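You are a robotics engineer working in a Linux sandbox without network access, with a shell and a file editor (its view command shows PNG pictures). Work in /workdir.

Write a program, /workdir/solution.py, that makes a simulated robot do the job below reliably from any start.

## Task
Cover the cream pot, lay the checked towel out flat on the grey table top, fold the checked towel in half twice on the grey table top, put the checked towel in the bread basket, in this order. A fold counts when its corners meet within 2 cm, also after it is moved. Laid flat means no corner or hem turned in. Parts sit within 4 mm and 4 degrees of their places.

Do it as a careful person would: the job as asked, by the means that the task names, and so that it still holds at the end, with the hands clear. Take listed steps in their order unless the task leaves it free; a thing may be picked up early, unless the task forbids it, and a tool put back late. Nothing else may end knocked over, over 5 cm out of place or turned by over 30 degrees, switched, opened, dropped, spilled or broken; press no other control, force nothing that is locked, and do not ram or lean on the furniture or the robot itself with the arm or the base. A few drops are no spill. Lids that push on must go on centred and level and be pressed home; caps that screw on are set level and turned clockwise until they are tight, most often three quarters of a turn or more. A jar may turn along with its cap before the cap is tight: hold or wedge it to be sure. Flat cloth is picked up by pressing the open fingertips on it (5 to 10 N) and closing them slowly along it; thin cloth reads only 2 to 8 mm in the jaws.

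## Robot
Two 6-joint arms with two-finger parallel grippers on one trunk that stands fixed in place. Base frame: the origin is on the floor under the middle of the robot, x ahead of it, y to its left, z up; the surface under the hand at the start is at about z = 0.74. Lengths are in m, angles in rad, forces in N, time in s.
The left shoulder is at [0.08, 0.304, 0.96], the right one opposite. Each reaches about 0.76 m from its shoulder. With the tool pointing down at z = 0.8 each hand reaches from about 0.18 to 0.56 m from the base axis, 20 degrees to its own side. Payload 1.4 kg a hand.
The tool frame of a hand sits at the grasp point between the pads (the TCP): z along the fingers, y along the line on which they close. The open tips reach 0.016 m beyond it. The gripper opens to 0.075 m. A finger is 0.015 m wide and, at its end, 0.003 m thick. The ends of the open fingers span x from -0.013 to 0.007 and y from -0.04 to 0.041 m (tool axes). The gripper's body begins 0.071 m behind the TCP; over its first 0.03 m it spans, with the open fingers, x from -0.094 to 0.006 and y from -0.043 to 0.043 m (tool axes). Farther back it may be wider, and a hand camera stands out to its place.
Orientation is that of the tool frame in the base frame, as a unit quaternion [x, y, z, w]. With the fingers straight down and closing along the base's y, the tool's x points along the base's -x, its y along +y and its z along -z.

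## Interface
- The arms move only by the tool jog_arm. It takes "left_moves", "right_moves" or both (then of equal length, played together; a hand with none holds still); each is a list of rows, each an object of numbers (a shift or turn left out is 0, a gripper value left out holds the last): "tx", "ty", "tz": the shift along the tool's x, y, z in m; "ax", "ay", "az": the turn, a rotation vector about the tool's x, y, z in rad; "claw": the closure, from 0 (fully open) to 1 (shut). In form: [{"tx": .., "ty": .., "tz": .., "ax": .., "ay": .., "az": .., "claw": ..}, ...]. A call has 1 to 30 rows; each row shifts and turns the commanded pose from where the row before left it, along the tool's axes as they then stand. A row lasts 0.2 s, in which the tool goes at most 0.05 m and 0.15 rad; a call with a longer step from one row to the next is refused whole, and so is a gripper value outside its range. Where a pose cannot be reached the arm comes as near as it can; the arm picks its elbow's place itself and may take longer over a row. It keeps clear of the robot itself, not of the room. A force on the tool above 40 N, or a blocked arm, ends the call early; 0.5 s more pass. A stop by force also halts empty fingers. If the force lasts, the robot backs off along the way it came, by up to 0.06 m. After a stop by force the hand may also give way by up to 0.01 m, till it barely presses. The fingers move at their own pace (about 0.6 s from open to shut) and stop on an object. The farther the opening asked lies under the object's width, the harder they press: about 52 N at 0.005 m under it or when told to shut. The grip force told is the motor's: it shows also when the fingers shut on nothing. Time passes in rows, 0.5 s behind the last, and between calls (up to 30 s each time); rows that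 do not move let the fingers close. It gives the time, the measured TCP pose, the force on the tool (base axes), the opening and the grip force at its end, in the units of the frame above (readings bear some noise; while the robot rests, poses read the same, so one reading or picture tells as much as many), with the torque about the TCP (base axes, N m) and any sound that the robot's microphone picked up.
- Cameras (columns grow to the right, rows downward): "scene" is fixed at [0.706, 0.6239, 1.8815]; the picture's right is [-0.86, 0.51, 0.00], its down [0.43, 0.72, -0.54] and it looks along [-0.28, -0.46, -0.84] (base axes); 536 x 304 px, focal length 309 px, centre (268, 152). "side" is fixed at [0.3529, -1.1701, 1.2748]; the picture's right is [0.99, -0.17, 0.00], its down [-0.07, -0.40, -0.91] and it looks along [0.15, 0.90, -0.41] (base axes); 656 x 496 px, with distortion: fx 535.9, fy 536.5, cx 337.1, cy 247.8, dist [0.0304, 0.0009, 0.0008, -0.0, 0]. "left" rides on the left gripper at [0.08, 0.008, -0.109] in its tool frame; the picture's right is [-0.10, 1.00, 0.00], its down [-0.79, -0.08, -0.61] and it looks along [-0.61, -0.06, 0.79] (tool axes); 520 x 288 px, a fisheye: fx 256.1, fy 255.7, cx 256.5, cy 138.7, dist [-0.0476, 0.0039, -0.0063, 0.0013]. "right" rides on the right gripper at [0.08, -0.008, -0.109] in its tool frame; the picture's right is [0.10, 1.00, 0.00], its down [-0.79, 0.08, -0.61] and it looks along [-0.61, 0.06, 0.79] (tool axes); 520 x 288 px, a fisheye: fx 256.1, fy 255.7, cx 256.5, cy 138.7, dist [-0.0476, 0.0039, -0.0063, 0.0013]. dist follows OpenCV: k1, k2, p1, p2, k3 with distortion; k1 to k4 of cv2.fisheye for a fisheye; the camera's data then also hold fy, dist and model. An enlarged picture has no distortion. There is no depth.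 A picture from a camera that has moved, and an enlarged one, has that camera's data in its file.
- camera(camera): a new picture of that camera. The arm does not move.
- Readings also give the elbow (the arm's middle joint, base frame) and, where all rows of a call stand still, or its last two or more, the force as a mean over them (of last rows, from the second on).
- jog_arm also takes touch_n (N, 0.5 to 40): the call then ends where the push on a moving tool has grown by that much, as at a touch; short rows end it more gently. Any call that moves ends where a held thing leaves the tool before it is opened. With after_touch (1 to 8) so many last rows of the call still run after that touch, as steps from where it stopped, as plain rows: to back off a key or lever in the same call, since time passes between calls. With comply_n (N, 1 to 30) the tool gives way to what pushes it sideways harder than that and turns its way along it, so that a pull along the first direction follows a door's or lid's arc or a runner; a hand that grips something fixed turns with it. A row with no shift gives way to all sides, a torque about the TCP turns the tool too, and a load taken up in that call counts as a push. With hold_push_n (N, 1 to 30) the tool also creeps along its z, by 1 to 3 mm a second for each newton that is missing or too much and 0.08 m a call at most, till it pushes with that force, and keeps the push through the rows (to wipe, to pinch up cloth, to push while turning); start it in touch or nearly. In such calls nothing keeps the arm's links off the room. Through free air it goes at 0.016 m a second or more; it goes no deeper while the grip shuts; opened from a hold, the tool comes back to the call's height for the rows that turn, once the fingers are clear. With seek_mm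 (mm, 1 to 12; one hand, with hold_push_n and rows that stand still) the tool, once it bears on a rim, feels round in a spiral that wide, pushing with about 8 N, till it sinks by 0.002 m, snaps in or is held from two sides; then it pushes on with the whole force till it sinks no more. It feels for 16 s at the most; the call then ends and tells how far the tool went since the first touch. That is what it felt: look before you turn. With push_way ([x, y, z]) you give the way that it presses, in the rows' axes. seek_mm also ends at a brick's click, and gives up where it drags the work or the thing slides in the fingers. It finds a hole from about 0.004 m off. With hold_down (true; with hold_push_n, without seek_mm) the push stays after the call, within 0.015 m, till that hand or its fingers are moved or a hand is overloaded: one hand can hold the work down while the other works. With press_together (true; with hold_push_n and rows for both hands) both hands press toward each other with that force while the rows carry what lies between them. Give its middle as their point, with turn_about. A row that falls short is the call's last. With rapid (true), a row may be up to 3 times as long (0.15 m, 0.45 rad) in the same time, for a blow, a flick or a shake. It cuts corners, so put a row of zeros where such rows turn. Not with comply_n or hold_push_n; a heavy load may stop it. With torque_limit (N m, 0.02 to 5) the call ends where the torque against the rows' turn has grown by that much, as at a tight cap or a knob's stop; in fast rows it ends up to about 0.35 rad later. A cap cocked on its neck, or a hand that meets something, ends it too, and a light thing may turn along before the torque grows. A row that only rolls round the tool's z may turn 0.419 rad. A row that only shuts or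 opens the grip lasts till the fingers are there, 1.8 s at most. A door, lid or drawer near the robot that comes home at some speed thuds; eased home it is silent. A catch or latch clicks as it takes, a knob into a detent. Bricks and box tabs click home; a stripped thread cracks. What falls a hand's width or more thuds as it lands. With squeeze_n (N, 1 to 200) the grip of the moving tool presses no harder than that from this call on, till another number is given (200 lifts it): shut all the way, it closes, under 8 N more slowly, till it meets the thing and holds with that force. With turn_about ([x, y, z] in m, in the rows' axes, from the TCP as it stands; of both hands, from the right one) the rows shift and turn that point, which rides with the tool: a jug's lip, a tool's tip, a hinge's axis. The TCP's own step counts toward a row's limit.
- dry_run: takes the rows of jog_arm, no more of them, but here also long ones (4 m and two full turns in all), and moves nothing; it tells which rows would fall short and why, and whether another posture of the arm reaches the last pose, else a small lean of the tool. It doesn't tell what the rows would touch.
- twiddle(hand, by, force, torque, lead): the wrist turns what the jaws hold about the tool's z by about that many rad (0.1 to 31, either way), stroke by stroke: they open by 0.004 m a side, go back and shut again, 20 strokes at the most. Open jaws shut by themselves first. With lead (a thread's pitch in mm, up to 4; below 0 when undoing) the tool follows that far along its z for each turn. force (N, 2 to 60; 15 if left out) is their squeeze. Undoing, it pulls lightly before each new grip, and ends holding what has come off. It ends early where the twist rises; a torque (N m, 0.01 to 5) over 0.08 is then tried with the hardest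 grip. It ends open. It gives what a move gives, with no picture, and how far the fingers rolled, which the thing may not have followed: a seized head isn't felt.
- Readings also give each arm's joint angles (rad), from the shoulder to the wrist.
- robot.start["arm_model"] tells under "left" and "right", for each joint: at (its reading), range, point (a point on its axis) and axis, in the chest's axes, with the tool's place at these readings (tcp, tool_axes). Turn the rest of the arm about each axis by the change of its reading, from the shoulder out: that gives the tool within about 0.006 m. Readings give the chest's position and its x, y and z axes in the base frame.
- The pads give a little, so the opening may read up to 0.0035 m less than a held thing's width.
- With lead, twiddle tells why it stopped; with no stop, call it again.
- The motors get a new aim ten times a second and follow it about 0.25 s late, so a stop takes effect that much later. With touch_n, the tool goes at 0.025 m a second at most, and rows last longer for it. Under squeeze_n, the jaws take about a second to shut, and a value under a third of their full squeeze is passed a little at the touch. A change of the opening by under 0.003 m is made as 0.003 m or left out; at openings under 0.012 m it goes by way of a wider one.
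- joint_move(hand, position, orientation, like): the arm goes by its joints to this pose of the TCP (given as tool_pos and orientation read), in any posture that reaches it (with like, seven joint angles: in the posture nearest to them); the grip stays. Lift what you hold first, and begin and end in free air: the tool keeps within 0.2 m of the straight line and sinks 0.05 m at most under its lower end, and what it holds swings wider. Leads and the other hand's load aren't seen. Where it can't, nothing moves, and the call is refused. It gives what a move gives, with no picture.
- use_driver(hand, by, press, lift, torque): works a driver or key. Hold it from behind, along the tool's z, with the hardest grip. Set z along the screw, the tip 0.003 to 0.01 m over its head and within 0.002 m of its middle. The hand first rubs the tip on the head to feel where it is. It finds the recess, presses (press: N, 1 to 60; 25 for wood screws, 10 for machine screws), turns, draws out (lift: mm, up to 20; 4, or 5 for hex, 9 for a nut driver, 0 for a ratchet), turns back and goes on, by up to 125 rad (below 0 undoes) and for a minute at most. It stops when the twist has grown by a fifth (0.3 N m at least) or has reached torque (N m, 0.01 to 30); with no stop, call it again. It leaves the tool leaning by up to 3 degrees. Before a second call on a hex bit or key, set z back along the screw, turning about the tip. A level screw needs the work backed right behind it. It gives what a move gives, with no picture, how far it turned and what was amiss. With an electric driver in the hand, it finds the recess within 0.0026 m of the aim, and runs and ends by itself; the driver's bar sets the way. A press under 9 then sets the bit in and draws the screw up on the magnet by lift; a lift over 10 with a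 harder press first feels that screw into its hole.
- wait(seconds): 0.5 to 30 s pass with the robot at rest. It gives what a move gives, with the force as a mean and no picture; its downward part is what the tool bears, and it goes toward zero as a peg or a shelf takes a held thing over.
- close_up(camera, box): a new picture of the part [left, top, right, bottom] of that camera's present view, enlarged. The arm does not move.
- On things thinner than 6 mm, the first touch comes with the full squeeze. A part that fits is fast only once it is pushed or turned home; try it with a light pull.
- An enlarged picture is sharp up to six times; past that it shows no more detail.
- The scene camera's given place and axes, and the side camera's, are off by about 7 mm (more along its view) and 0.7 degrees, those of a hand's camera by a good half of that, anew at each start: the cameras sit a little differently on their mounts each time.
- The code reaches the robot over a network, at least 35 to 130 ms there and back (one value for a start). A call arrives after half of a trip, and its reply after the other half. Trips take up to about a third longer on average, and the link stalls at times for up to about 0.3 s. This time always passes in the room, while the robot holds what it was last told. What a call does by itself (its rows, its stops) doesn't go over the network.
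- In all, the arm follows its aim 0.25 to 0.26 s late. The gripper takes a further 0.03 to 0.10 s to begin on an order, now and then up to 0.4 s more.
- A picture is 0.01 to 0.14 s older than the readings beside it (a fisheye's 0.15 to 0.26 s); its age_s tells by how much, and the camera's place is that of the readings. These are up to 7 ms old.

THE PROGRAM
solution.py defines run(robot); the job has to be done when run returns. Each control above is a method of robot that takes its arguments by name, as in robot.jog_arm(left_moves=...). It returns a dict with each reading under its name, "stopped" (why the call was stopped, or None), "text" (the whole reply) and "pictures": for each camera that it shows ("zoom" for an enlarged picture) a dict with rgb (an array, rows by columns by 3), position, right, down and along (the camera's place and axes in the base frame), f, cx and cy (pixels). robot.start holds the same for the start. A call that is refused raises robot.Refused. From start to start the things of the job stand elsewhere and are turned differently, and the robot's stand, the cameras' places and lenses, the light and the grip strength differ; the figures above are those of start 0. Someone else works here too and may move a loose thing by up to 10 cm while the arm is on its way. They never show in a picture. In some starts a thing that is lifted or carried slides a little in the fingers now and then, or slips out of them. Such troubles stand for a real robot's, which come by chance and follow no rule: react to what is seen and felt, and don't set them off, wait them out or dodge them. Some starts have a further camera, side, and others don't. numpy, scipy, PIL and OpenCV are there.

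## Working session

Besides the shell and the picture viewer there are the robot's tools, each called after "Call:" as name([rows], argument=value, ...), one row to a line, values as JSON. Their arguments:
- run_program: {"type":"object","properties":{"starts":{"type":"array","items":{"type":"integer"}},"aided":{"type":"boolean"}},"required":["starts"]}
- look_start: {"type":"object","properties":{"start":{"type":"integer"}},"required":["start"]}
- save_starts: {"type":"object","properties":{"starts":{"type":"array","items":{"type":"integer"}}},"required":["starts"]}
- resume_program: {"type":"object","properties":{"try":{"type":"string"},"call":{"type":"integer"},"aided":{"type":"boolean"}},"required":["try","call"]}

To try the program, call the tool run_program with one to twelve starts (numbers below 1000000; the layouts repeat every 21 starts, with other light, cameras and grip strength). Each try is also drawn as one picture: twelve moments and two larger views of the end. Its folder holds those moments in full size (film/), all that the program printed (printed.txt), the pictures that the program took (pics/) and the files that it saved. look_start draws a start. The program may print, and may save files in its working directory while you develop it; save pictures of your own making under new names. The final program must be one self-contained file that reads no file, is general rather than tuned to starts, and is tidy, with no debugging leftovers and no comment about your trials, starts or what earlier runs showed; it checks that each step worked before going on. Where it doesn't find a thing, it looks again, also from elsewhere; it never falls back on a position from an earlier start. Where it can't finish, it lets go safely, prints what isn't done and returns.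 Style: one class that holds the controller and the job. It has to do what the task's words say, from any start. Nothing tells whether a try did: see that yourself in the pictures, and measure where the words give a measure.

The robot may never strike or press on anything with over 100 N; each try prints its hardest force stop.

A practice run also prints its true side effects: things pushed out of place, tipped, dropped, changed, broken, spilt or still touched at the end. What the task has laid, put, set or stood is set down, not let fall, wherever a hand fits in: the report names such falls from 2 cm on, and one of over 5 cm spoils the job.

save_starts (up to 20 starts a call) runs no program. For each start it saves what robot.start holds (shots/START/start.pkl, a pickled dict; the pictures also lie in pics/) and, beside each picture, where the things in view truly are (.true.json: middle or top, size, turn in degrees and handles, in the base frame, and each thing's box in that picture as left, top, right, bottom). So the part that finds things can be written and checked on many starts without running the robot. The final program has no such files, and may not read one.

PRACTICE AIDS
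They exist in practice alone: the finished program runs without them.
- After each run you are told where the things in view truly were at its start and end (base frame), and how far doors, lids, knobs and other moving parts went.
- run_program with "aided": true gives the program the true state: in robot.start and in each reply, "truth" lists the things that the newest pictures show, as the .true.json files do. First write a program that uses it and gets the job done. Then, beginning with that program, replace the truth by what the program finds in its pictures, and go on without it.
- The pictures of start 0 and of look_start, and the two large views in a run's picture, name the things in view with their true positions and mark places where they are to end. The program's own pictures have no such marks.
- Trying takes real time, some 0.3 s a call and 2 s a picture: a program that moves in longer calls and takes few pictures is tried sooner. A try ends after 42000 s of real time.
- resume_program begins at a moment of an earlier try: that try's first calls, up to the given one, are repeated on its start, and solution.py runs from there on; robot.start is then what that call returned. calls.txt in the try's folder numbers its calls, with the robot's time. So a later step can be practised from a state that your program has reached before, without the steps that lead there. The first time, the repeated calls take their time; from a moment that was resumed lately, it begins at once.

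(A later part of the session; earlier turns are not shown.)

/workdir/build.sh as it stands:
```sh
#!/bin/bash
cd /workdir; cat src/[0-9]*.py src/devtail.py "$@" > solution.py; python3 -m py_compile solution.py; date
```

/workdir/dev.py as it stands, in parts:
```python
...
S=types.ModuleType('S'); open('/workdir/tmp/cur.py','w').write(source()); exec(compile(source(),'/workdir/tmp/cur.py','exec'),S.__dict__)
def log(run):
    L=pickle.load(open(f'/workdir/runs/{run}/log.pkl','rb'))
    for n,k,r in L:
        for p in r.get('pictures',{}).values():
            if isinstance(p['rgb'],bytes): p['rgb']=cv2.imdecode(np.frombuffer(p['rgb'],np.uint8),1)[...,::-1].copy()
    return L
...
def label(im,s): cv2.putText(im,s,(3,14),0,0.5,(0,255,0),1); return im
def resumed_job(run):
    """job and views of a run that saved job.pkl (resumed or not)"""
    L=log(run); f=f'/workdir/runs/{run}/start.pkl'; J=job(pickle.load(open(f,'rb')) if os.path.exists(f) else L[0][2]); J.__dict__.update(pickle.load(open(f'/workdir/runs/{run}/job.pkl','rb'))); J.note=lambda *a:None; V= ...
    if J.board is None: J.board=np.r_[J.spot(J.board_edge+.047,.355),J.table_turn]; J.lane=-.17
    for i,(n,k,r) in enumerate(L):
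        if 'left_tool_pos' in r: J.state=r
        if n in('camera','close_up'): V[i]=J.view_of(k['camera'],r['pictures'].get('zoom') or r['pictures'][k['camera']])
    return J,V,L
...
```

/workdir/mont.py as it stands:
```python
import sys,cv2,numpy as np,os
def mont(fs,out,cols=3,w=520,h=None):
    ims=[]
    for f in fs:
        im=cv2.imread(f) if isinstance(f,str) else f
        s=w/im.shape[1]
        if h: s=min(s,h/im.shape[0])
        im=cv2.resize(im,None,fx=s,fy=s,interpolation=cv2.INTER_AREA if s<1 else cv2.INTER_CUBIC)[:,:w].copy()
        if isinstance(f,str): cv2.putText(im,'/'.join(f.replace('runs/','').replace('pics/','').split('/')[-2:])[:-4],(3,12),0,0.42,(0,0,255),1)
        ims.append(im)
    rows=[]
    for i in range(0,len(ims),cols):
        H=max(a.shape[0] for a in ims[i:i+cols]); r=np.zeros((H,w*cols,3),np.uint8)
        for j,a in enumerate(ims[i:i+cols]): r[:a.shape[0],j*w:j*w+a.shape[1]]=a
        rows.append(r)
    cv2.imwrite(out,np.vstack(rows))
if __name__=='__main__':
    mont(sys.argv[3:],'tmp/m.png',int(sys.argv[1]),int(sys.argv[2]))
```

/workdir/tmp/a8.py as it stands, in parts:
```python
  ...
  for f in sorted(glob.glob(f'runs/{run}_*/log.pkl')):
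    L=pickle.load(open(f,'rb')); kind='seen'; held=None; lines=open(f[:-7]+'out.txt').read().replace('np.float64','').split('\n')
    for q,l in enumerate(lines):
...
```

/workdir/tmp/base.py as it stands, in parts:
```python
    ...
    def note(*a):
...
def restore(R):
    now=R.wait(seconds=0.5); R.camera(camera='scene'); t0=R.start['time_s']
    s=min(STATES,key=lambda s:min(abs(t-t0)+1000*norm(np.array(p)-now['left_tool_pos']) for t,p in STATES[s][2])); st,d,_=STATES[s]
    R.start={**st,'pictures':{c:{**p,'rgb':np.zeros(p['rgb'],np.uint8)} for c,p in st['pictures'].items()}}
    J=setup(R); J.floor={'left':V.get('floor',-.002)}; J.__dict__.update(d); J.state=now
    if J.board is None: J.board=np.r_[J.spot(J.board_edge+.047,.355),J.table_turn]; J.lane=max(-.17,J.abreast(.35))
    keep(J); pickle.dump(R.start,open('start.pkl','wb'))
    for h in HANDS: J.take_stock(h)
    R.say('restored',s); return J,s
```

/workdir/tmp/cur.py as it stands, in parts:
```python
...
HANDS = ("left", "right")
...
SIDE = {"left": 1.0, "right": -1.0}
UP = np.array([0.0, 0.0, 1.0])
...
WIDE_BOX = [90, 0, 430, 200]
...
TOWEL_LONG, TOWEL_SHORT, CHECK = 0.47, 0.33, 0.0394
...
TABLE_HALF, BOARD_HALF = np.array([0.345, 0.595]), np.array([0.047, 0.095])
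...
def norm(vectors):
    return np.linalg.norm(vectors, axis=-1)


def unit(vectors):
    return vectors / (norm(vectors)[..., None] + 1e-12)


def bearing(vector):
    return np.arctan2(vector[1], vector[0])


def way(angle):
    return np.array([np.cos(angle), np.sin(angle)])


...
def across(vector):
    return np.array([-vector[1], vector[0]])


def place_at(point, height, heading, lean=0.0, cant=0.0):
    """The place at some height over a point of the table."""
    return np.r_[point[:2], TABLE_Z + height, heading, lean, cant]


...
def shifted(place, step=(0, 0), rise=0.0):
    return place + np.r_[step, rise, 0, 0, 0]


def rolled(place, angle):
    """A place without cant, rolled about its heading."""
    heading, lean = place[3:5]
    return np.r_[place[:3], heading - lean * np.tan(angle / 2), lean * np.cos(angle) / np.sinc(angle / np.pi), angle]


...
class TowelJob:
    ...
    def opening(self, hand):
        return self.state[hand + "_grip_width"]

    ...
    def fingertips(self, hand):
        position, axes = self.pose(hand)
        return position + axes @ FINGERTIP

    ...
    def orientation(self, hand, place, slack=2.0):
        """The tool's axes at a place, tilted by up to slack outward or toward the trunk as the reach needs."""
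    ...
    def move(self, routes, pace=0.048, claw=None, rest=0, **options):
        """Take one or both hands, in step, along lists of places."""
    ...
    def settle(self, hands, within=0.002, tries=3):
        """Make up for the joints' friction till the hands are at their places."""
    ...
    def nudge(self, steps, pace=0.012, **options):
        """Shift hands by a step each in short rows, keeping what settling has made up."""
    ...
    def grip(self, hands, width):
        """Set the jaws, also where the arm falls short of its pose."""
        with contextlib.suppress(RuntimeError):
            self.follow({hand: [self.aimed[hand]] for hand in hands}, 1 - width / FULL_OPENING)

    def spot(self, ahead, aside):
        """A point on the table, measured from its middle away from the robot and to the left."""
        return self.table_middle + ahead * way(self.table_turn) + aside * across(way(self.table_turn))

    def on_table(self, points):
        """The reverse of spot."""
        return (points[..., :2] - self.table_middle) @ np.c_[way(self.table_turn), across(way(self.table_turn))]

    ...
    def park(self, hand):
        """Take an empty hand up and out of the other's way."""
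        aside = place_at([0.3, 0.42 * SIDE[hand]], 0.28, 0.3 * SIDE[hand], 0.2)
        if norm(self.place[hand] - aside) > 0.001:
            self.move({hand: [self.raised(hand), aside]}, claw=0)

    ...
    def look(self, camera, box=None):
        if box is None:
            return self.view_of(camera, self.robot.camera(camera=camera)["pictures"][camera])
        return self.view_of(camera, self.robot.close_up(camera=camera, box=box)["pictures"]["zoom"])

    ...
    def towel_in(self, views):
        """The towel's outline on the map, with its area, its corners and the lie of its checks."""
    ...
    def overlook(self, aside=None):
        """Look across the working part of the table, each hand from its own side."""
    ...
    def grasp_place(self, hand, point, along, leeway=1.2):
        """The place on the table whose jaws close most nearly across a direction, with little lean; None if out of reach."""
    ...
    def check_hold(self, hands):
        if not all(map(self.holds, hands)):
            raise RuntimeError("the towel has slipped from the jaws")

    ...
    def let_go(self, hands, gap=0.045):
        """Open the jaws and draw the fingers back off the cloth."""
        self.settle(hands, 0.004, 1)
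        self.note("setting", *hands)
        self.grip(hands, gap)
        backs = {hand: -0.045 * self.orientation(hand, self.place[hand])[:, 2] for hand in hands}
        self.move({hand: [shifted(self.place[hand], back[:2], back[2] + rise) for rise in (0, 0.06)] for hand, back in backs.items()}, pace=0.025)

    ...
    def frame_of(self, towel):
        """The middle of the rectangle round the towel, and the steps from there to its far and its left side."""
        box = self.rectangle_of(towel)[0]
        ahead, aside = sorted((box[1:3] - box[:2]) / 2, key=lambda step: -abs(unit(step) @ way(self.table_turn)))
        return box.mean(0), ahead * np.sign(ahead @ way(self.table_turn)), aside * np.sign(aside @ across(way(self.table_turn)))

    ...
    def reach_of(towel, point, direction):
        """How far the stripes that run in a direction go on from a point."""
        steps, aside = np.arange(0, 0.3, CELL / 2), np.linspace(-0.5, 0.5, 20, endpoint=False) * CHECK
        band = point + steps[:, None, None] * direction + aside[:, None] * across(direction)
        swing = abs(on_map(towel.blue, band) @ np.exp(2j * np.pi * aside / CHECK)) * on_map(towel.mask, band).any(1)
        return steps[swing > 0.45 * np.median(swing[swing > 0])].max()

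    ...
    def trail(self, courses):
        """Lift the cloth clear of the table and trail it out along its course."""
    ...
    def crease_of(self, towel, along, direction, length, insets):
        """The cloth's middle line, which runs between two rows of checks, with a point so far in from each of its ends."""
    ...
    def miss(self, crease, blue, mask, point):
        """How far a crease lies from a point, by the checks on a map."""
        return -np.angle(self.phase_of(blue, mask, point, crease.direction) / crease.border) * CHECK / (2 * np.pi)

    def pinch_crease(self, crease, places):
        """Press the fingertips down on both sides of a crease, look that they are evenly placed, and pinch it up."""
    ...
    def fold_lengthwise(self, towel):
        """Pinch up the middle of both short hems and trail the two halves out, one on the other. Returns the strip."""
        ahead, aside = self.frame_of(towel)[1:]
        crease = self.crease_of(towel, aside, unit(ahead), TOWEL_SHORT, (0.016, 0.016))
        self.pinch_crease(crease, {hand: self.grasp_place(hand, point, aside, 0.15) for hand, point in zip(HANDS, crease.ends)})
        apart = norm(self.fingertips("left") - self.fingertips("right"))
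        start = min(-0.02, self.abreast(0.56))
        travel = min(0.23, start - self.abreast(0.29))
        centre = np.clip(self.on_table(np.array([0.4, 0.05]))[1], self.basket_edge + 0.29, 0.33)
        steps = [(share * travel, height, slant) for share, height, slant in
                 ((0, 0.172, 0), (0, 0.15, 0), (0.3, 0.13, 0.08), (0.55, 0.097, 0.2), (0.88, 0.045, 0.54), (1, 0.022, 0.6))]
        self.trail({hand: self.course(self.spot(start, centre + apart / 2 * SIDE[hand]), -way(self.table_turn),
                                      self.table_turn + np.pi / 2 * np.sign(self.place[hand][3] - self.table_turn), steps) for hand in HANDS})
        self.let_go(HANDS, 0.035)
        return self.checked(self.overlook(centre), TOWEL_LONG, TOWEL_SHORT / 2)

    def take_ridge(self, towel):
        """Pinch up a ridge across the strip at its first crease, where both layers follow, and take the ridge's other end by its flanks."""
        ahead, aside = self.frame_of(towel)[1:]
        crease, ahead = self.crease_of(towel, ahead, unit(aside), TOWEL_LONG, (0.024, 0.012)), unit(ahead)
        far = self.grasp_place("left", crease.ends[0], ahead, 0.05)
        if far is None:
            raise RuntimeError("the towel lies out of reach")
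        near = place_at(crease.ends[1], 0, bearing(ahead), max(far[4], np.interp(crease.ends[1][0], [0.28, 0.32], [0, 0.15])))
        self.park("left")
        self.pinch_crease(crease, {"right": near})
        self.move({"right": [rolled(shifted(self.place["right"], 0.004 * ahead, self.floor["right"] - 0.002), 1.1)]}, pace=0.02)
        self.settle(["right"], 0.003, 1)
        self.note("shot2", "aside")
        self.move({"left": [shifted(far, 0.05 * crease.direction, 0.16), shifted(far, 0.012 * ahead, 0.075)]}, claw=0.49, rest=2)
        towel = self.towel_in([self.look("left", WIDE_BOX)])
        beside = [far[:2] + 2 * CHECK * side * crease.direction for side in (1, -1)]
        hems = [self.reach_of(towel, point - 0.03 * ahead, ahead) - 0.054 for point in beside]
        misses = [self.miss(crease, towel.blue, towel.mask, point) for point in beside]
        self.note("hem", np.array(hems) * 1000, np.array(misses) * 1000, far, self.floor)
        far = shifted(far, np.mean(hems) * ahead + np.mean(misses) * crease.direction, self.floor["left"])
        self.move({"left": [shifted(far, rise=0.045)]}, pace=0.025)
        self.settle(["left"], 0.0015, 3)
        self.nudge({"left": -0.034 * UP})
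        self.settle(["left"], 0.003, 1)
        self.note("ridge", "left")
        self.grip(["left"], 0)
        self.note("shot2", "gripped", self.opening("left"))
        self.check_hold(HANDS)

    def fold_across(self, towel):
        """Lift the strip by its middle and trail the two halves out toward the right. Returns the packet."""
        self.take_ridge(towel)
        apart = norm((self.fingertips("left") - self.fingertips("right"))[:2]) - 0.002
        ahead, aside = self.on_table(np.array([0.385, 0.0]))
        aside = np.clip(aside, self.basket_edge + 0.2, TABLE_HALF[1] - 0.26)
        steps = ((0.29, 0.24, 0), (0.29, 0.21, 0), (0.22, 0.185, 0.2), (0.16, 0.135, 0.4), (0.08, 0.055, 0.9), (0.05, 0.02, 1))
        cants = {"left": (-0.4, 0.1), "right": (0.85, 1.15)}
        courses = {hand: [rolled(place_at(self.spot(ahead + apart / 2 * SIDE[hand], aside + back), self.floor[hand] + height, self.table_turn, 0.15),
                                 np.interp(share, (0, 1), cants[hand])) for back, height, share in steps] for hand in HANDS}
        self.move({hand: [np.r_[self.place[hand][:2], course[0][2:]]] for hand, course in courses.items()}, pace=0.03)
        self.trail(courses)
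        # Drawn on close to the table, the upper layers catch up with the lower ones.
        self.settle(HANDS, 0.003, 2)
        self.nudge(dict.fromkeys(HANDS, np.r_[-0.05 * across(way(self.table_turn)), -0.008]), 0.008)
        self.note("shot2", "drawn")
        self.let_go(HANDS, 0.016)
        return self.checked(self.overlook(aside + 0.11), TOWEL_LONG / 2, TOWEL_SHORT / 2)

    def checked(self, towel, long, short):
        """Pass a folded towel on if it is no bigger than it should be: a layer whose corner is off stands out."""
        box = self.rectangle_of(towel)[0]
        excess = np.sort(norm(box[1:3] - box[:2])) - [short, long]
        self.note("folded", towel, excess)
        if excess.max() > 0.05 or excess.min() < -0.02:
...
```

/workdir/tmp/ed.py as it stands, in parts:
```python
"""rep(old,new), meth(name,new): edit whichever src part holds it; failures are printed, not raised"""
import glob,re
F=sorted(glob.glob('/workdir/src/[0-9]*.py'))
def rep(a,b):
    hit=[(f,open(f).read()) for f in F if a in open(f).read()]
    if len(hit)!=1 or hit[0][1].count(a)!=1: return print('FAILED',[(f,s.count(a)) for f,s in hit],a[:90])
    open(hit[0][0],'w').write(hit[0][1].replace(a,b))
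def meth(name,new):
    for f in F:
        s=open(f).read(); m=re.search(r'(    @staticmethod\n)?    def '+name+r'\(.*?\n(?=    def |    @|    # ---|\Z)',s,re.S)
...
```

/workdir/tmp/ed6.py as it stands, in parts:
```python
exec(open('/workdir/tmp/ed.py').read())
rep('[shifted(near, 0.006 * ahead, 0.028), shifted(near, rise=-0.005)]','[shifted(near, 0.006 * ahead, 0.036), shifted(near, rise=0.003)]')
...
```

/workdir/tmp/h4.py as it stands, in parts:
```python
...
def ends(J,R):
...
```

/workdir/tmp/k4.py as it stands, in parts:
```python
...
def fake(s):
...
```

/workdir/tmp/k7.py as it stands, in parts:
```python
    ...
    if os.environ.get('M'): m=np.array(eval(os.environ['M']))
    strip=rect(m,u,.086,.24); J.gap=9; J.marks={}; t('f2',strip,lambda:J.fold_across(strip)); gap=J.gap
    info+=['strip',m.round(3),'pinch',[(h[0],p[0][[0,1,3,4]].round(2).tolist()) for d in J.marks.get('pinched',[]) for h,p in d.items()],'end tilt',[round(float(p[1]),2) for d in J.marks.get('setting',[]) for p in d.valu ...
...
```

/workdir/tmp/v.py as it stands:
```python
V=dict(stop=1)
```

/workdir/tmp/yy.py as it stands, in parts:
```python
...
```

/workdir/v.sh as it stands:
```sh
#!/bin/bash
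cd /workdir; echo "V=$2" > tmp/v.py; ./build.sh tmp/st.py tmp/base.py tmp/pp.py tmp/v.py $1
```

View /workdir/tmp/m.png

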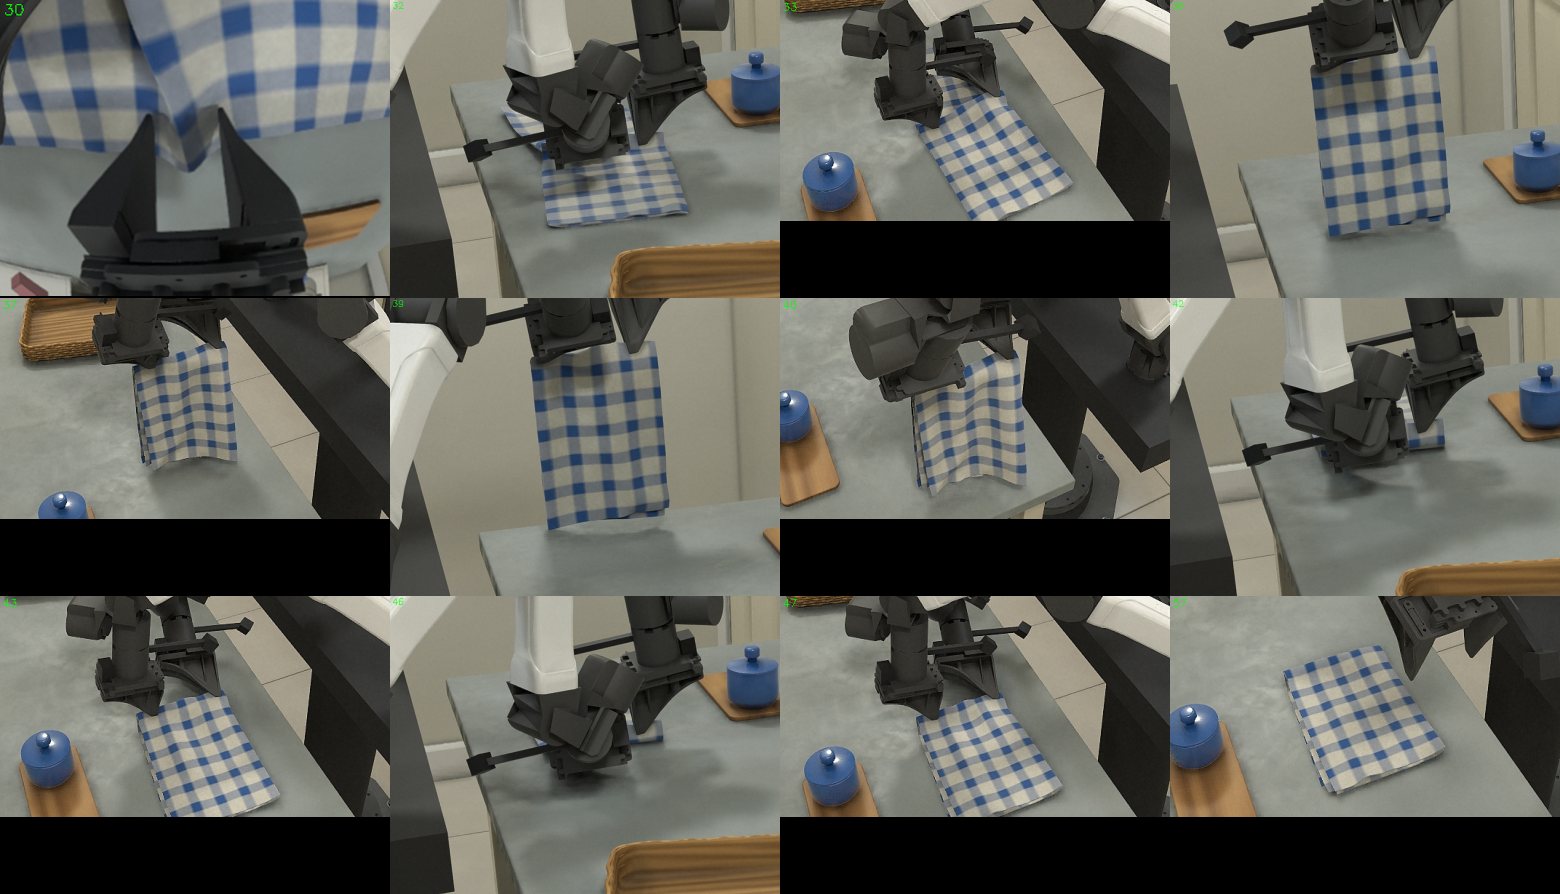

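```bash
cd /workdir; export OMP_NUM_THREADS=1; cat > tmp/k12.py <<'E'
import sys; sys.path.insert(0,'.'); sys.path.insert(0,'tmp')
from k4 import *
J=fake(1)
def best(x,y,hd,l):
    ok=[c for c in np.arange(0,1.45,.05) if J.orientation('left',S.rolled(S.place_at([x,y],.016,hd,l),c),0) is not None]
    return '%4.2f'%ok[-1] if ok else '  - '
for l in (.15,.3,.45):
  for hd in (0,-.2,-.4,-.6):
    print('lean',l,'hd',hd,*['| x%.2f '%x+' '.join(best(x,y,hd,l) for y in (-.04,0,.05,.1)) for x in (.36,.4,.44)])
E
python3 tmp/k12.py
```

```text
lean 0.15 hd 0 | x0.36 0.25 0.45 0.60 0.75 | x0.40 0.15 0.30 0.50 0.70 | x0.44   -  0.10 0.35 0.55
lean 0.15 hd -0.2 | x0.36 0.30 0.50 0.70 0.90 | x0.40 0.15 0.35 0.65 0.85 | x0.44   -  0.15 0.45 0.70
lean 0.15 hd -0.4 | x0.36 0.40 0.65 0.90 1.10 | x0.40 0.20 0.50 0.85 1.05 | x0.44   -  0.25 0.65 1.00
lean 0.15 hd -0.6 | x0.36 0.60 0.90 1.10 1.10 | x0.40 0.35 0.75 1.15 1.30 | x0.44   -  0.50 1.00 1.35
lean 0.3 hd 0 | x0.36 0.40 0.55 0.70 0.90 | x0.40 0.25 0.45 0.65 0.85 | x0.44 0.15 0.30 0.50 0.75
lean 0.3 hd -0.2 | x0.36 0.50 0.70 0.90 1.05 | x0.40 0.35 0.55 0.85 1.05 | x0.44 0.20 0.40 0.70 0.95
lean 0.3 hd -0.4 | x0.36 0.65 0.85 1.10 1.10 | x0.40 0.50 0.75 1.10 1.25 | x0.44 0.30 0.60 1.00 1.25
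lean 0.3 hd -0.6 | x0.36 0.85 0.85 0.85 0.85 | x0.40 0.80 1.10 1.35 1.40 | x0.44 0.60 1.00 1.35 1.35
lean 0.45 hd 0 | x0.36 0.50 0.70 0.85 1.00 | x0.40 0.40 0.60 0.80 1.00 | x0.44 0.30 0.45 0.70 0.95
lean 0.45 hd -0.2 | x0.36 0.65 0.85 1.05 1.20 | x0.40 0.55 0.75 1.05 1.20 | x0.44 0.40 0.65 0.95 1.20
lean 0.45 hd -0.4 | x0.36 0.70 0.70 0.70 0.70 | x0.40 0.80 1.05 1.30 1.40 | x0.44 0.65 0.95 1.30 1.40
lean 0.45 hd -0.6 | x0.36 0.70 0.70 0.70 0.70 | x0.40 1.15 1.40 1.35 1.40 | x0.44 1.10 1.35 1.40 1.40
```

```bash
cd /workdir; export OMP_NUM_THREADS=1; cat > tmp/k12.py <<'E'
import sys; sys.path.insert(0,'.'); sys.path.insert(0,'tmp')
from k4 import *
J=fake(1)
def best(x,y,hd,l):
    ok=[c for c in np.arange(0,1.45,.05) if J.orientation('left',S.rolled(S.place_at([x,y],.016,hd,l),c),0) is not None]
    return '%4.2f'%ok[-1] if ok else '  - '
for l in (0,.1,.2,.3):
  for hd in (0,-.2):
    print('lean',l,'hd',hd,*['| x%.2f '%x+' '.join(best(x,y,hd,l) for y in (-.04,0,.05,.1)) for x in (.29,.31,.33)])
def leans(h,x,y,z,c,hd=0):
    ok=[l for l in np.arange(-.4,.8,.05) if J.orientation(h,S.rolled(S.place_at([x,y],z,hd,l),c),0) is not None]
    return '%5.2f..%4.2f'%(ok[0],ok[-1]) if ok else '     -     '
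P=[(-.04,0),(0,0),(.05,0),(.03,.235),(.27,.235),(.32,.235),(.24,.185),(.17,.135),(.08,.055),(0.05,.024)]
print(P)
for x in (.41,.44):
    for c in (0,.5,.9,1.2): print('R',x,c,*[leans('right',x,y,z,c) for y,z in P])
    for c in (-1.1,-.6,-.2,.1): print('L',round(x-.12,2),c,*[leans('left',x-.12,y,z,c) for y,z in P])
E
python3 tmp/k12.py
```

```text
lean 0 hd 0 | x0.29 0.35 0.45 0.60 0.75 | x0.31 0.30 0.45 0.55 0.70 | x0.33 0.25 0.40 0.55 0.70
lean 0 hd -0.2 | x0.29 0.40 0.50 0.55 0.55 | x0.31 0.30 0.50 0.65 0.80 | x0.33 0.25 0.45 0.60 0.80
lean 0.1 hd 0 | x0.29 0.40 0.50 0.65 0.80 | x0.31 0.35 0.50 0.65 0.80 | x0.33 0.30 0.45 0.60 0.75
lean 0.1 hd -0.2 | x0.29 0.05 0.05 0.05 0.05 | x0.31 0.40 0.55 0.75 0.75 | x0.33 0.35 0.55 0.70 0.90
lean 0.2 hd 0 | x0.29   -    -    -    -  | x0.31 0.45 0.55 0.70 0.85 | x0.33 0.40 0.55 0.70 0.85
lean 0.2 hd -0.2 | x0.29   -    -    -    -  | x0.31 0.20 0.20 0.20 0.20 | x0.33 0.45 0.65 0.80 0.95
lean 0.3 hd 0 | x0.29   -    -    -    -  | x0.31   -    -    -    -  | x0.33 0.45 0.60 0.75 0.90
lean 0.3 hd -0.2 | x0.29   -    -    -    -  | x0.31   -    -    -    -  | x0.33 0.45 0.45 0.45 0.45
[(-0.04, 0), (0, 0), (0.05, 0), (0.03, 0.235), (0.27, 0.235), (0.32, 0.235), (0.24, 0.185), (0.17, 0.135), (0.08, 0.055), (0.05, 0.024)]
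R 0.41 0 -0.15..0.80 -0.05..0.80  0.10..0.80  0.45..0.80      -           -           -           -       0.25..0.80  0.10..0.80
R 0.41 0.5 -0.35..0.80 -0.30..0.80 -0.25..0.80 -0.00..0.80      -           -       0.75..0.80  0.20..0.80 -0.15..0.80 -0.25..0.80
R 0.41 0.9 -0.40..0.80 -0.40..0.80 -0.35..0.80 -0.25..0.80  0.35..0.80      -       0.10..0.80 -0.15..0.80 -0.30..0.80 -0.35..0.80
R 0.41 1.2 -0.35..0.55 -0.35..0.55 -0.35..0.65 -0.35..0.80 -0.00..0.80  0.20..0.80 -0.15..0.80 -0.30..0.80 -0.40..0.80 -0.40..0.75
L 0.29 -1.1 -0.40..0.10 -0.40..0.10 -0.40..0.10 -0.40..0.75  0.30..0.75  0.50..0.75 -0.00..0.45 -0.40..0.15 -0.40..0.10 -0.40..0.10
L 0.29 -0.6 -0.40..0.10 -0.40..0.10 -0.40..0.10 -0.40..0.80 -0.00..0.80  0.15..0.80 -0.25..0.60 -0.40..0.30 -0.40..0.10 -0.40..0.10
L 0.29 -0.2 -0.40..0.10 -0.40..0.10 -0.40..0.10 -0.15..0.80 -0.05..0.80 -0.00..0.80 -0.30..0.65 -0.40..0.40 -0.40..0.15 -0.40..0.10
L 0.29 0.1 -0.35..0.10 -0.40..0.10 -0.40..0.10  0.20..0.80 -0.05..0.80 -0.05..0.80 -0.25..0.65 -0.40..0.40 -0.40..0.15 -0.40..0.10
R 0.44 0 -0.05..0.80  0.05..0.80  0.20..0.80  0.55..0.80      -           -           -           -       0.35..0.80  0.20..0.80
R 0.44 0.5 -0.25..0.80 -0.20..0.80 -0.15..0.80  0.10..0.80      -           -           -       0.30..0.80 -0.05..0.80 -0.10..0.80
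R 0.44 0.9 -0.30..0.80 -0.30..0.80 -0.25..0.80 -0.15..0.80  0.50..0.80      -       0.20..0.80 -0.05..0.80 -0.25..0.80 -0.25..0.80
R 0.44 1.2 -0.30..0.65 -0.30..0.70 -0.30..0.80 -0.25..0.80  0.10..0.80  0.40..0.80 -0.05..0.80 -0.20..0.80 -0.30..0.80 -0.30..0.80
L 0.32 -1.1 -0.40..0.25 -0.40..0.25 -0.40..0.25 -0.40..0.80  0.25..0.80  0.45..0.80 -0.00..0.65 -0.35..0.35 -0.40..0.25 -0.40..0.25
L 0.32 -0.6 -0.40..0.25 -0.40..0.25 -0.40..0.25 -0.35..0.80 -0.00..0.80  0.15..0.80 -0.25..0.75 -0.40..0.50 -0.40..0.25 -0.40..0.25
L 0.32 -0.2 -0.40..0.25 -0.40..0.25 -0.40..0.25 -0.10..0.80 -0.05..0.80 -0.00..0.80 -0.25..0.80 -0.40..0.55 -0.40..0.30 -0.40..0.25
L 0.32 0.1 -0.20..0.25 -0.40..0.25 -0.40..0.25  0.25..0.80 -0.00..0.80 -0.05..0.80 -0.20..0.80 -0.35..0.55 -0.40..0.30 -0.40..0.25
```

```bash
cd /workdir; export OMP_NUM_THREADS=1; cp -r src src_056; cat > tmp/x.py <<'E'
exec(open('/workdir/tmp/ed.py').read())
rep("centre = np.clip(self.on_table(np.array([0.4, 0.05]))[1], self.basket_edge + 0.29, 0.33)","centre = np.clip(self.on_table(np.array([0.4, 0.0]))[1], self.basket_edge + 0.28, 0.33)")
meth('take_ridge','''
    def take_ridge(self, towel):
        """Pinch up a ridge across the strip at its first crease, where both layers follow, and take the ridge's other end by its flanks."""
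        ahead, aside = self.frame_of(towel)[1:]
        crease, ahead = self.crease_of(towel, ahead, unit(aside), TOWEL_LONG, (0.024, 0.012)), unit(ahead)
        far = self.grasp_place("right", crease.ends[0], ahead, 0.05)
        if far is None:
            raise RuntimeError("the towel lies out of reach")
        self.park("right")
        self.pinch_crease(crease, {"left": place_at(crease.ends[1], 0, bearing(ahead), np.interp(crease.ends[1][0], [0.28, 0.33], [0, 0.2]))})
        self.move({"left": [rolled(shifted(self.place["left"], 0.004 * ahead, self.floor["left"] - 0.002), -1.15)]}, pace=0.02)
        self.settle(["left"], 0.003, 1)
        self.note("shot2", "aside")
        self.move({"right": [shifted(far, -0.05 * crease.direction, 0.16), shifted(far, 0.012 * ahead, 0.075)]}, claw=0.49, rest=2)
        towel = self.towel_in([self.look("right", WIDE_BOX)])
        beside = [far[:2] + 2 * CHECK * side * crease.direction for side in (1, -1)]
        hems = [self.reach_of(towel, point - 0.03 * ahead, ahead) - 0.054 for point in beside]
        misses = [self.miss(crease, towel.blue, towel.mask, point) for point in beside]
        self.note("hem", np.array(hems) * 1000, np.array(misses) * 1000, far, self.floor)
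        far = shifted(far, np.mean(hems) * ahead + np.mean(misses) * crease.direction, self.floor["right"])
        self.move({"right": [shifted(far, rise=0.045)]}, pace=0.025)
        self.settle(["right"], 0.0015, 3)
        self.nudge({"right": -0.035 * UP})
        self.settle(["right"], 0.003, 1)
        self.note("ridge", "right")
        self.grip(["right"], 0)
        self.note("shot2", "gripped", self.opening("right"))
        self.check_hold(HANDS)
''')
meth('fold_across','''
    def fold_across(self, towel):
        """Lift the strip by its middle and trail the two halves out toward the right. Returns the packet."""
        self.take_ridge(towel)
        apart = norm((self.fingertips("left") - self.fingertips("right"))[:2]) - 0.002
        ahead, aside = self.on_table(np.array([0.375, -0.02]))
        aside, onward = np.clip(aside, self.basket_edge + 0.2, TABLE_HALF[1] - 0.26), -across(way(self.table_turn))
        steps = ((0.28, 0.24), (0.28, 0.21), (0.21, 0.185), (0.15, 0.135), (0.07, 0.055), (0.04, 0.022))
        courses = {hand: [rolled(place_at(self.spot(ahead - apart / 2 * SIDE[hand], aside + back), self.floor[hand] + height, self.table_turn, 0.15), cant)
                          for back, height in steps] for hand, cant in zip(HANDS, (0.05, 1.2))}
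        self.move({hand: [rolled(place_at(self.place[hand], 0.24, self.table_turn, 0.15), -0.58 * SIDE[hand])] for hand in HANDS}, pace=0.03)
        self.trail(courses)
        # Drawn on with the jaws low and in line with the cloth, the upper layers catch up with the lower ones.
        self.settle(HANDS, 0.003, 2)
        self.nudge(dict.fromkeys(HANDS, np.r_[0.04 * onward, -0.007]), 0.008)
        self.note("shot2", "drawn")
        self.let_go(["right"], 0.02)
        self.park("right")
        self.note("shot2", "alone")
        self.move({"left": [shifted(rolled(place_at(self.place["left"], self.floor["left"] + 0.012, self.table_turn, 0.15), 0.5), 0.012 * onward)]}, pace=0.01)
        self.note("shot2", "in line")
        self.let_go(["left"], 0.02)
        return self.checked(self.overlook(aside + 0.11), TOWEL_LONG / 2, TOWEL_SHORT / 2)
''')
E
python3 tmp/x.py; time python3 tmp/k7.py 0 1 2 4 6 8 12 13 14 15 18;  sed -i "s/J.floor={'left':V.get('floor',-.002)}/J.floor={'left':-.002,'right':V.get('floor',0.)}/" tmp/base.py
```

```text
0 [ 0.485 -0.025] strip [0.348 0.057] pinch [('l', [0.27, 0.06, 0.0, 0.0])] end tilt [1.2, 0.49] gap 0.026 []
1 [ 0.585 -0.225] strip [0.388 0.   ] pinch [('l', [0.32, -0.0, 0.0, 0.14])] end tilt [1.2, 0.49] gap 0.042 []
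2 [ 0.635 -0.175] strip [0.388 0.   ] pinch [('l', [0.32, -0.0, 0.0, 0.14])] end tilt [1.2, 0.49] gap 0.042 []
4 [ 0.535 -0.375] strip [ 0.348 -0.045] pinch [('l', [0.27, -0.04, 0.0, 0.0])] end tilt [1.2, 0.45] gap 0.036 []
6 [ 0.585 -0.125] strip [0.388 0.05 ] pinch [('l', [0.32, 0.05, 0.0, 0.14])] end tilt [1.2, 0.49] gap 0.02 []
8 [ 0.535 -0.375] strip [ 0.348 -0.045] pinch [('l', [0.27, -0.04, 0.0, 0.0])] end tilt [1.2, 0.45] gap 0.036 []
12 [ 0.535 -0.075] strip [0.348 0.   ] pinch [('l', [0.27, -0.0, 0.0, 0.0])] end tilt [1.2, 0.49] gap 0.036 []
13 [ 0.535 -0.175] strip [0.348 0.   ] pinch [('l', [0.27, -0.0, 0.0, 0.0])] end tilt [1.2, 0.49] gap 0.036 []
14 [ 0.585 -0.025] strip [0.388 0.079] pinch [('l', [0.32, 0.08, 0.0, 0.14])] end tilt [1.2, 0.52] gap 0.01 []
15 [ 0.485 -0.125] strip [0.348 0.   ] pinch [('l', [0.27, -0.0, 0.0, 0.0])] end tilt [1.2, 0.49] gap 0.036 []
18 [ 0.485 -0.125] strip [0.348 0.   ] pinch [('l', [0.27, -0.0, 0.0, 0.0])] end tilt [1.2, 0.49] gap 0.036 []
real	0m4.217s
user	0m4.076s
sys	0m0.124s
```

```bash
cd /workdir; ./v.sh tmp/g4.py "dict(stop=1)"
```

```text
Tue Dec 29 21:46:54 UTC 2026
```

Call:
resume_program(try="034_start106", call=223, aided=true)

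```text
start 106: the program ran to its end; ended at 402 s after 65 calls; force stops 0; side effects: br towel is still touched; picture: runs/057_start106/film.png
truly, at the start (base frame, m): sour cream lid middle [0.595, 0.196, 0.767], turned -108.0 degrees; checked towel middle [0.429, 0.197, 0.764], its own corners [[0.343, 0.136, 0.75], [0.361, 0.273, 0.742], [0.41, 0.223, 0.783], [0.452, 0.095, 0.771]], 20% lying open; grey table top top [0.585, -0.225, 0.74], turned -90.0 degrees; basket top [0.451, -0.518, 0.745], turned -104.0 degrees; sour cream pot middle [0.634, 0.08, 0.775], turned -90.0 degrees; serving board middle [0.635, 0.13, 0.744], turned -90.0 degrees
truly, at the end (base frame, m): sour cream lid middle [0.634, 0.078, 0.814], turned -118.0 degrees; checked towel middle [0.385, 0.08, 0.745], its own corners [[0.445, 0.203, 0.742], [0.439, 0.211, 0.742], [0.46, 0.206, 0.749], [0.446, 0.179, 0.741]], 27% lying open; grey table top top [0.585, -0.225, 0.74], turned -90.0 degrees; basket top [0.451, -0.518, 0.745], turned -104.0 degrees; sour cream pot middle [0.635, 0.08, 0.775], turned -90.0 degrees; bread basket middle [0.451, -0.518, 0.762], turned -104.0 degrees; serving board middle [0.635, 0.13, 0.744], turned -90.0 degrees
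~~~~~~~~~~~~~~~~~~~~~~~^^^^^^
TypeError: 'NoneType' object is not subscriptable
```

```bash
cd /workdir; cut -c1-250 runs/057_start106/out.txt | sed 's/np.float64//g; s/array//g'; python3 tmp/yy.py 057_start106 5 24 99
```

```text
[2 335s 4r] restored 049_start106
[8 341s 26r] aim [3, 3, 2, 2, 3, 3, 2]
[15 352s 66r] misses {'left': (-5.5)}
[22 358s 103r] misses {'left': (-1.2)}
[25 366s 247r] pinched {'left': 0.0042}
[26 366s 249r] RIDGE [0.0042] [([0.313, 0.004, 0.756])]
[26 366s 249r]  towel [[0.449, -0.227, 0.741], [0.448, 0.234, 0.741], [0.45, 0.237, 0.747], [0.452, -0.223, 0.742]] 0.49 0.772
[28 369s 302r] shot2 aside
[30 369s 306r]   gaps [[-3, -4, -1], [-1, -3, -6], [10, -458, 0], [-12, 457, 5]] [([ 0.322, -0.   ,  0.769])]
[32 373s 353r] hem [-15.  -8.] [-7.106  4.582] [ 0.457  0.001  0.74  -0.005  0.2    0.   ] {'left': (0.0015157267921173112), 'right': 0.0}
[39 379s 423r] RIDGE [0.0387] [([0.446, 0.001, 0.749])]
[39 379s 423r]  towel [[0.448, -0.229, 0.741], [0.438, 0.229, 0.741], [0.439, 0.232, 0.747], [0.451, -0.225, 0.742]] 0.48 0.777
[40 380s 436r] shot2 gripped 0.003
[42 380s 439r]   gaps [[-2, -4, -1], [-2, -2, -4], [17, -439, 0], [-17, 437, 3]] [([0.322, 0.   , 0.768]), ([0.445, 0.   , 0.747])]
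[44 383s 479r] shot2 lifted
[46 383s 482r]   gaps [[-3, 5, -7], [-6, -26, -11], [-7, -6, -2], [10, 37, 6]] [([0.322, 0.   , 0.978]), ([0.445, 0.001, 0.974])]
[47 386s 519r] shot2 hangs
[49 386s 523r]   gaps [[5, 6, -3], [-14, -30, -22], [0, -3, -1], [19, 39, 20]] [([0.322, 0.258, 0.983]), ([0.438, 0.256, 0.985])]
[50 391s 586r] shot2 down
[52 391s 589r]   gaps [[1, 23, 0], [-21, 6, -6], [7, -10, -1], [15, 27, 7]] [([0.315, 0.026, 0.769]), ([0.44 , 0.027, 0.771])]
[54 394s 627r] shot2 drawn
[56 394s 631r]   gaps [[0, 24, 1], [-21, 7, -6], [5, -8, 0], [16, 25, 7]] [([ 0.315, -0.021,  0.756]), ([ 0.436, -0.021,  0.752])]
[56 394s 631r] setting right
[56 394s 631r] right [ 0.436 -0.021  0.752]
[59 400s 686r] shot2 alone
[61 400s 689r]   gaps [[0, 24, 1], [-21, 7, -7], [6, -9, 0], [15, 26, 8]] [([ 0.316, -0.021,  0.756])]
[62 401s 705r] shot2 in line
[64 401s 708r]   gaps [[-1, 24, 1], [-21, 5, -6], [6, -8, 0], [14, 27, 7]] [([ 0.325, -0.031,  0.757])]
[64 401s 708r] setting left
[64 401s 708r] left [ 0.325 -0.031  0.757]
Traceback (most recent call last):
  File "solution.py", line 1607, in run
    try: experiment(R)
         ~~~~~~~~~~^^^
  File "solution.py", line 1700, in experiment
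    if t.area>.4: t=J.fold_across(t)
                    ~~~~~~~~~~~~~^^^
  File "solution.py", line 1463, in fold_across
    self.let_go(["left"], 0.02)
    ~~~~~~~~~~~^^^^^^^^^^^^^^^^
  File "solution.py", line 1055, in let_go
    backs = {hand: -0.045 * self.orientation(hand, self.place[hand])[:, 2] for hand in hands}
                            ~~~~~~~~~~~~~~~~~~~~~~~~~~~~~~~~~~~~~~~~^^^^^^
TypeError: 'NoneType' object is not subscriptable
[65 402s 719r] end
```

View /workdir/tmp/m.png

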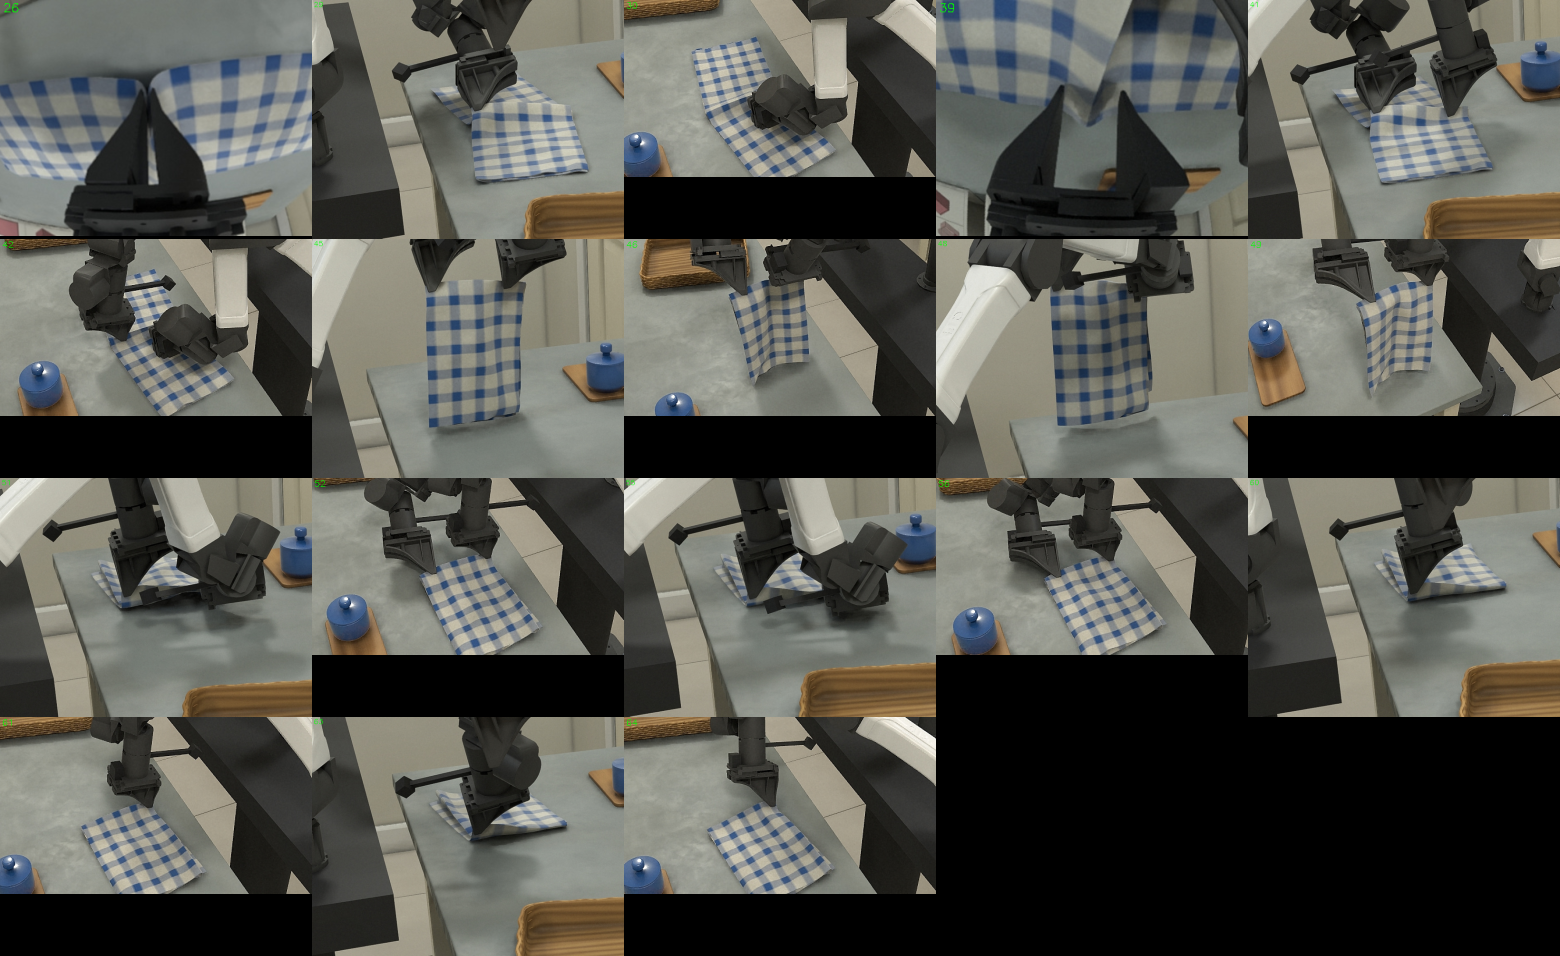

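```bash
cd /workdir; export OMP_NUM_THREADS=1; cat > tmp/ab.py <<'E'
import sys; sys.path.insert(0,'.')
from dev import *
for run in sys.argv[1:]:
    J,V,L=resumed_job(run); print(run); last=None
    for i,(n,k,r) in enumerate(L):
        if 'left_tool_pos' in r: J.state=r
        t=[t for t in r.get('truth',[]) if t['name']=='checked towel']
        if t and n=='close_up' and k['camera']=='scene':
            m=lambda x:((np.array(x)-[0,0,.74])*1000).round().astype(int).tolist()
            print(i,*m(t[0]['own_corners']),'|',*[(h[0],m(J.fingertips(h)),round(J.opening(h)*1000,1)) for h in S.HANDS if J.opening(h)<.02])
E
python3 tmp/ab.py 055_start106 056_start106 057_start106 037_start106 046_start106 049_start106
```

```text
055_start106
25 [436, -224, 1] [449, 229, 1] [451, 233, 7] [439, -220, 2] | ('r', [323, 1, 29], 2.7)
36 [443, -214, 1] [452, 226, 1] [455, 227, 5] [448, -204, 2] | ('l', [437, 0, 6], 5.1) ('r', [323, 1, 29], 2.7)
40 [475, 5, 13] [458, 6, 12] [463, 19, 16] [483, 1, 27] | ('l', [438, 2, 237], 3.9) ('r', [323, 0, 236], 2.7)
43 [475, 297, 21] [461, 298, 20] [465, 310, 26] [484, 296, 35] | ('l', [444, 282, 244], 3.9) ('r', [332, 278, 250], 2.7)
46 [501, 203, 3] [495, 213, 1] [495, 217, 6] [507, 185, 1] | ('l', [444, -3, 36], 3.9) ('r', [331, 4, 28], 2.7)
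56 [501, 203, 4] [493, 212, 1] [493, 215, 8] [506, 185, 1] |
056_start106
21 [443, -225, 1] [452, 230, 1] [454, 233, 7] [445, -220, 2] | ('r', [323, 1, 30], 4.2)
33 [451, -215, 1] [453, 229, 1] [456, 231, 5] [453, -212, 2] | ('l', [443, 3, 6], 3.6) ('r', [323, 1, 30], 4.2)
37 [472, -6, 10] [460, -3, 9] [465, 12, 13] [479, -7, 20] | ('l', [444, 0, 236], 3.6) ('r', [323, 0, 238], 4.2)
40 [475, 298, 17] [463, 299, 17] [466, 315, 21] [481, 295, 28] | ('l', [446, 288, 241], 3.6) ('r', [329, 291, 248], 4.2)
43 [496, 257, 3] [489, 269, 2] [492, 270, 7] [500, 239, 1] | ('l', [446, 47, 28], 3.3) ('r', [329, 54, 29], 4.2)
47 [490, 220, 4] [481, 228, 4] [483, 227, 10] [495, 205, 1] | ('l', [446, 2, 13], 3.3) ('r', [329, 0, 12], 4.2)
57 [491, 219, 5] [481, 226, 4] [483, 225, 11] [496, 203, 1] |
057_start106
30 [448, -229, 1] [438, 229, 1] [439, 232, 7] [451, -225, 2] | ('l', [322, 0, 29], 3.9)
42 [460, -215, 1] [443, 224, 1] [445, 226, 5] [462, -211, 2] | ('l', [322, 0, 28], 3.9) ('r', [445, 0, 7], 3.0)
46 [449, 20, 4] [456, 26, 6] [462, 52, 17] [452, 15, 11] | ('l', [322, 0, 238], 3.9) ('r', [445, 1, 234], 3.0)
49 [461, 287, 17] [461, 290, 18] [475, 320, 40] [456, 281, 20] | ('l', [322, 258, 243], 3.9) ('r', [438, 256, 245], 2.7)
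52 [455, 246, 1] [448, 256, 2] [469, 250, 8] [454, 223, 1] | ('l', [315, 26, 29], 3.9) ('r', [440, 27, 31], 2.7)
56 [451, 205, 2] [446, 213, 2] [467, 206, 8] [451, 181, 1] | ('l', [315, -21, 16], 3.9) ('r', [436, -21, 12], 2.7)
61 [451, 205, 2] [445, 214, 2] [466, 207, 9] [451, 181, 1] | ('l', [316, -21, 16], 3.9)
64 [445, 203, 2] [439, 211, 2] [460, 206, 8] [446, 179, 1] | ('l', [325, -31, 17], 3.6)
037_start106
22 [524, -189, 1] [520, 174, 1] [525, 175, 4] [523, -190, 3] | ('l', [466, -12, 30], 3.9)
36 [483, -7, 21] [442, -11, 21] [449, 5, 22] [487, -36, 37] | ('l', [465, -12, 224], 3.9) ('r', [326, 0, 231], 8.4)
39 [615, -110, 32] [603, -145, 32] [600, -134, 32] [651, -125, 53] | ('l', [615, -130, 236], 3.6) ('r', [528, -238, 241], 7.8)
42 [560, -52, 1] [527, -86, 1] [525, -76, 1] [559, -44, 1] | ('l', [388, 50, 26], 3.6) ('r', [299, -56, 32], 7.8)
52 [558, -49, 1] [526, -83, 1] [523, -73, 1] [557, -42, 1] |
72 [547, -55, 320] [541, -123, 4] [544, -113, 1] [525, -51, 340] | ('r', [528, -52, 319], 3.9)
75 [346, -565, 320] [425, -374, 20] [412, -363, 6] [331, -551, 341] | ('r', [322, -571, 327], 3.6)
78 [580, -484, 43] [421, -373, 20] [407, -363, 4] [565, -473, 66] | ('r', [554, -490, 47], 3.6)
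84 [601, -476, 6] [421, -374, 19] [407, -364, 4] [599, -450, 16] |
046_start106
10 [543, 0, 47] [537, 8, 45] [541, 17, 51] [544, -3, 57] | ('l', [448, 10, 256], 3.6)
13 [484, 240, 6] [477, 243, 5] [483, 238, 10] [484, 233, 1] | ('l', [398, 33, 26], 3.6)
049_start106
29 [447, -219, 1] [446, 218, 1] [448, 221, 6] [449, -215, 2] | ('l', [323, -5, 45], 4.5)
40 [449, -215, 1] [447, 216, 1] [459, 204, 4] [459, -198, 2] | ('l', [440, 0, 15], 3.0)
44 [541, 0, 58] [534, 2, 53] [551, 21, 82] [544, -16, 82] | ('l', [440, 2, 269], 3.0)
47 [452, 464, 66] [446, 460, 60] [454, 489, 90] [456, 461, 89] | ('l', [360, 432, 275], 3.0)
51 [546, 293, 5] [536, 296, 4] [554, 279, 8] [556, 274, 2] | ('l', [505, 76, 30], 3.0)
61 [548, 288, 5] [539, 291, 4] [557, 274, 8] [559, 269, 2] |
```

```bash
cd /workdir; export OMP_NUM_THREADS=1; python3 - <<'E'
from dev import *
ims=[]
for run,calls in (('056_start106',(39,40,47,57)),('057_start106',(48,49,60,61))):
    L=log(run)
    for i in calls: ims.append(label(L[i][2]['pictures']['zoom']['rgb'][...,::-1].copy(),run[:3]+' %d'%i))
mont(ims,'tmp/m.png',3,620)
E
```

```text
(no output)
```

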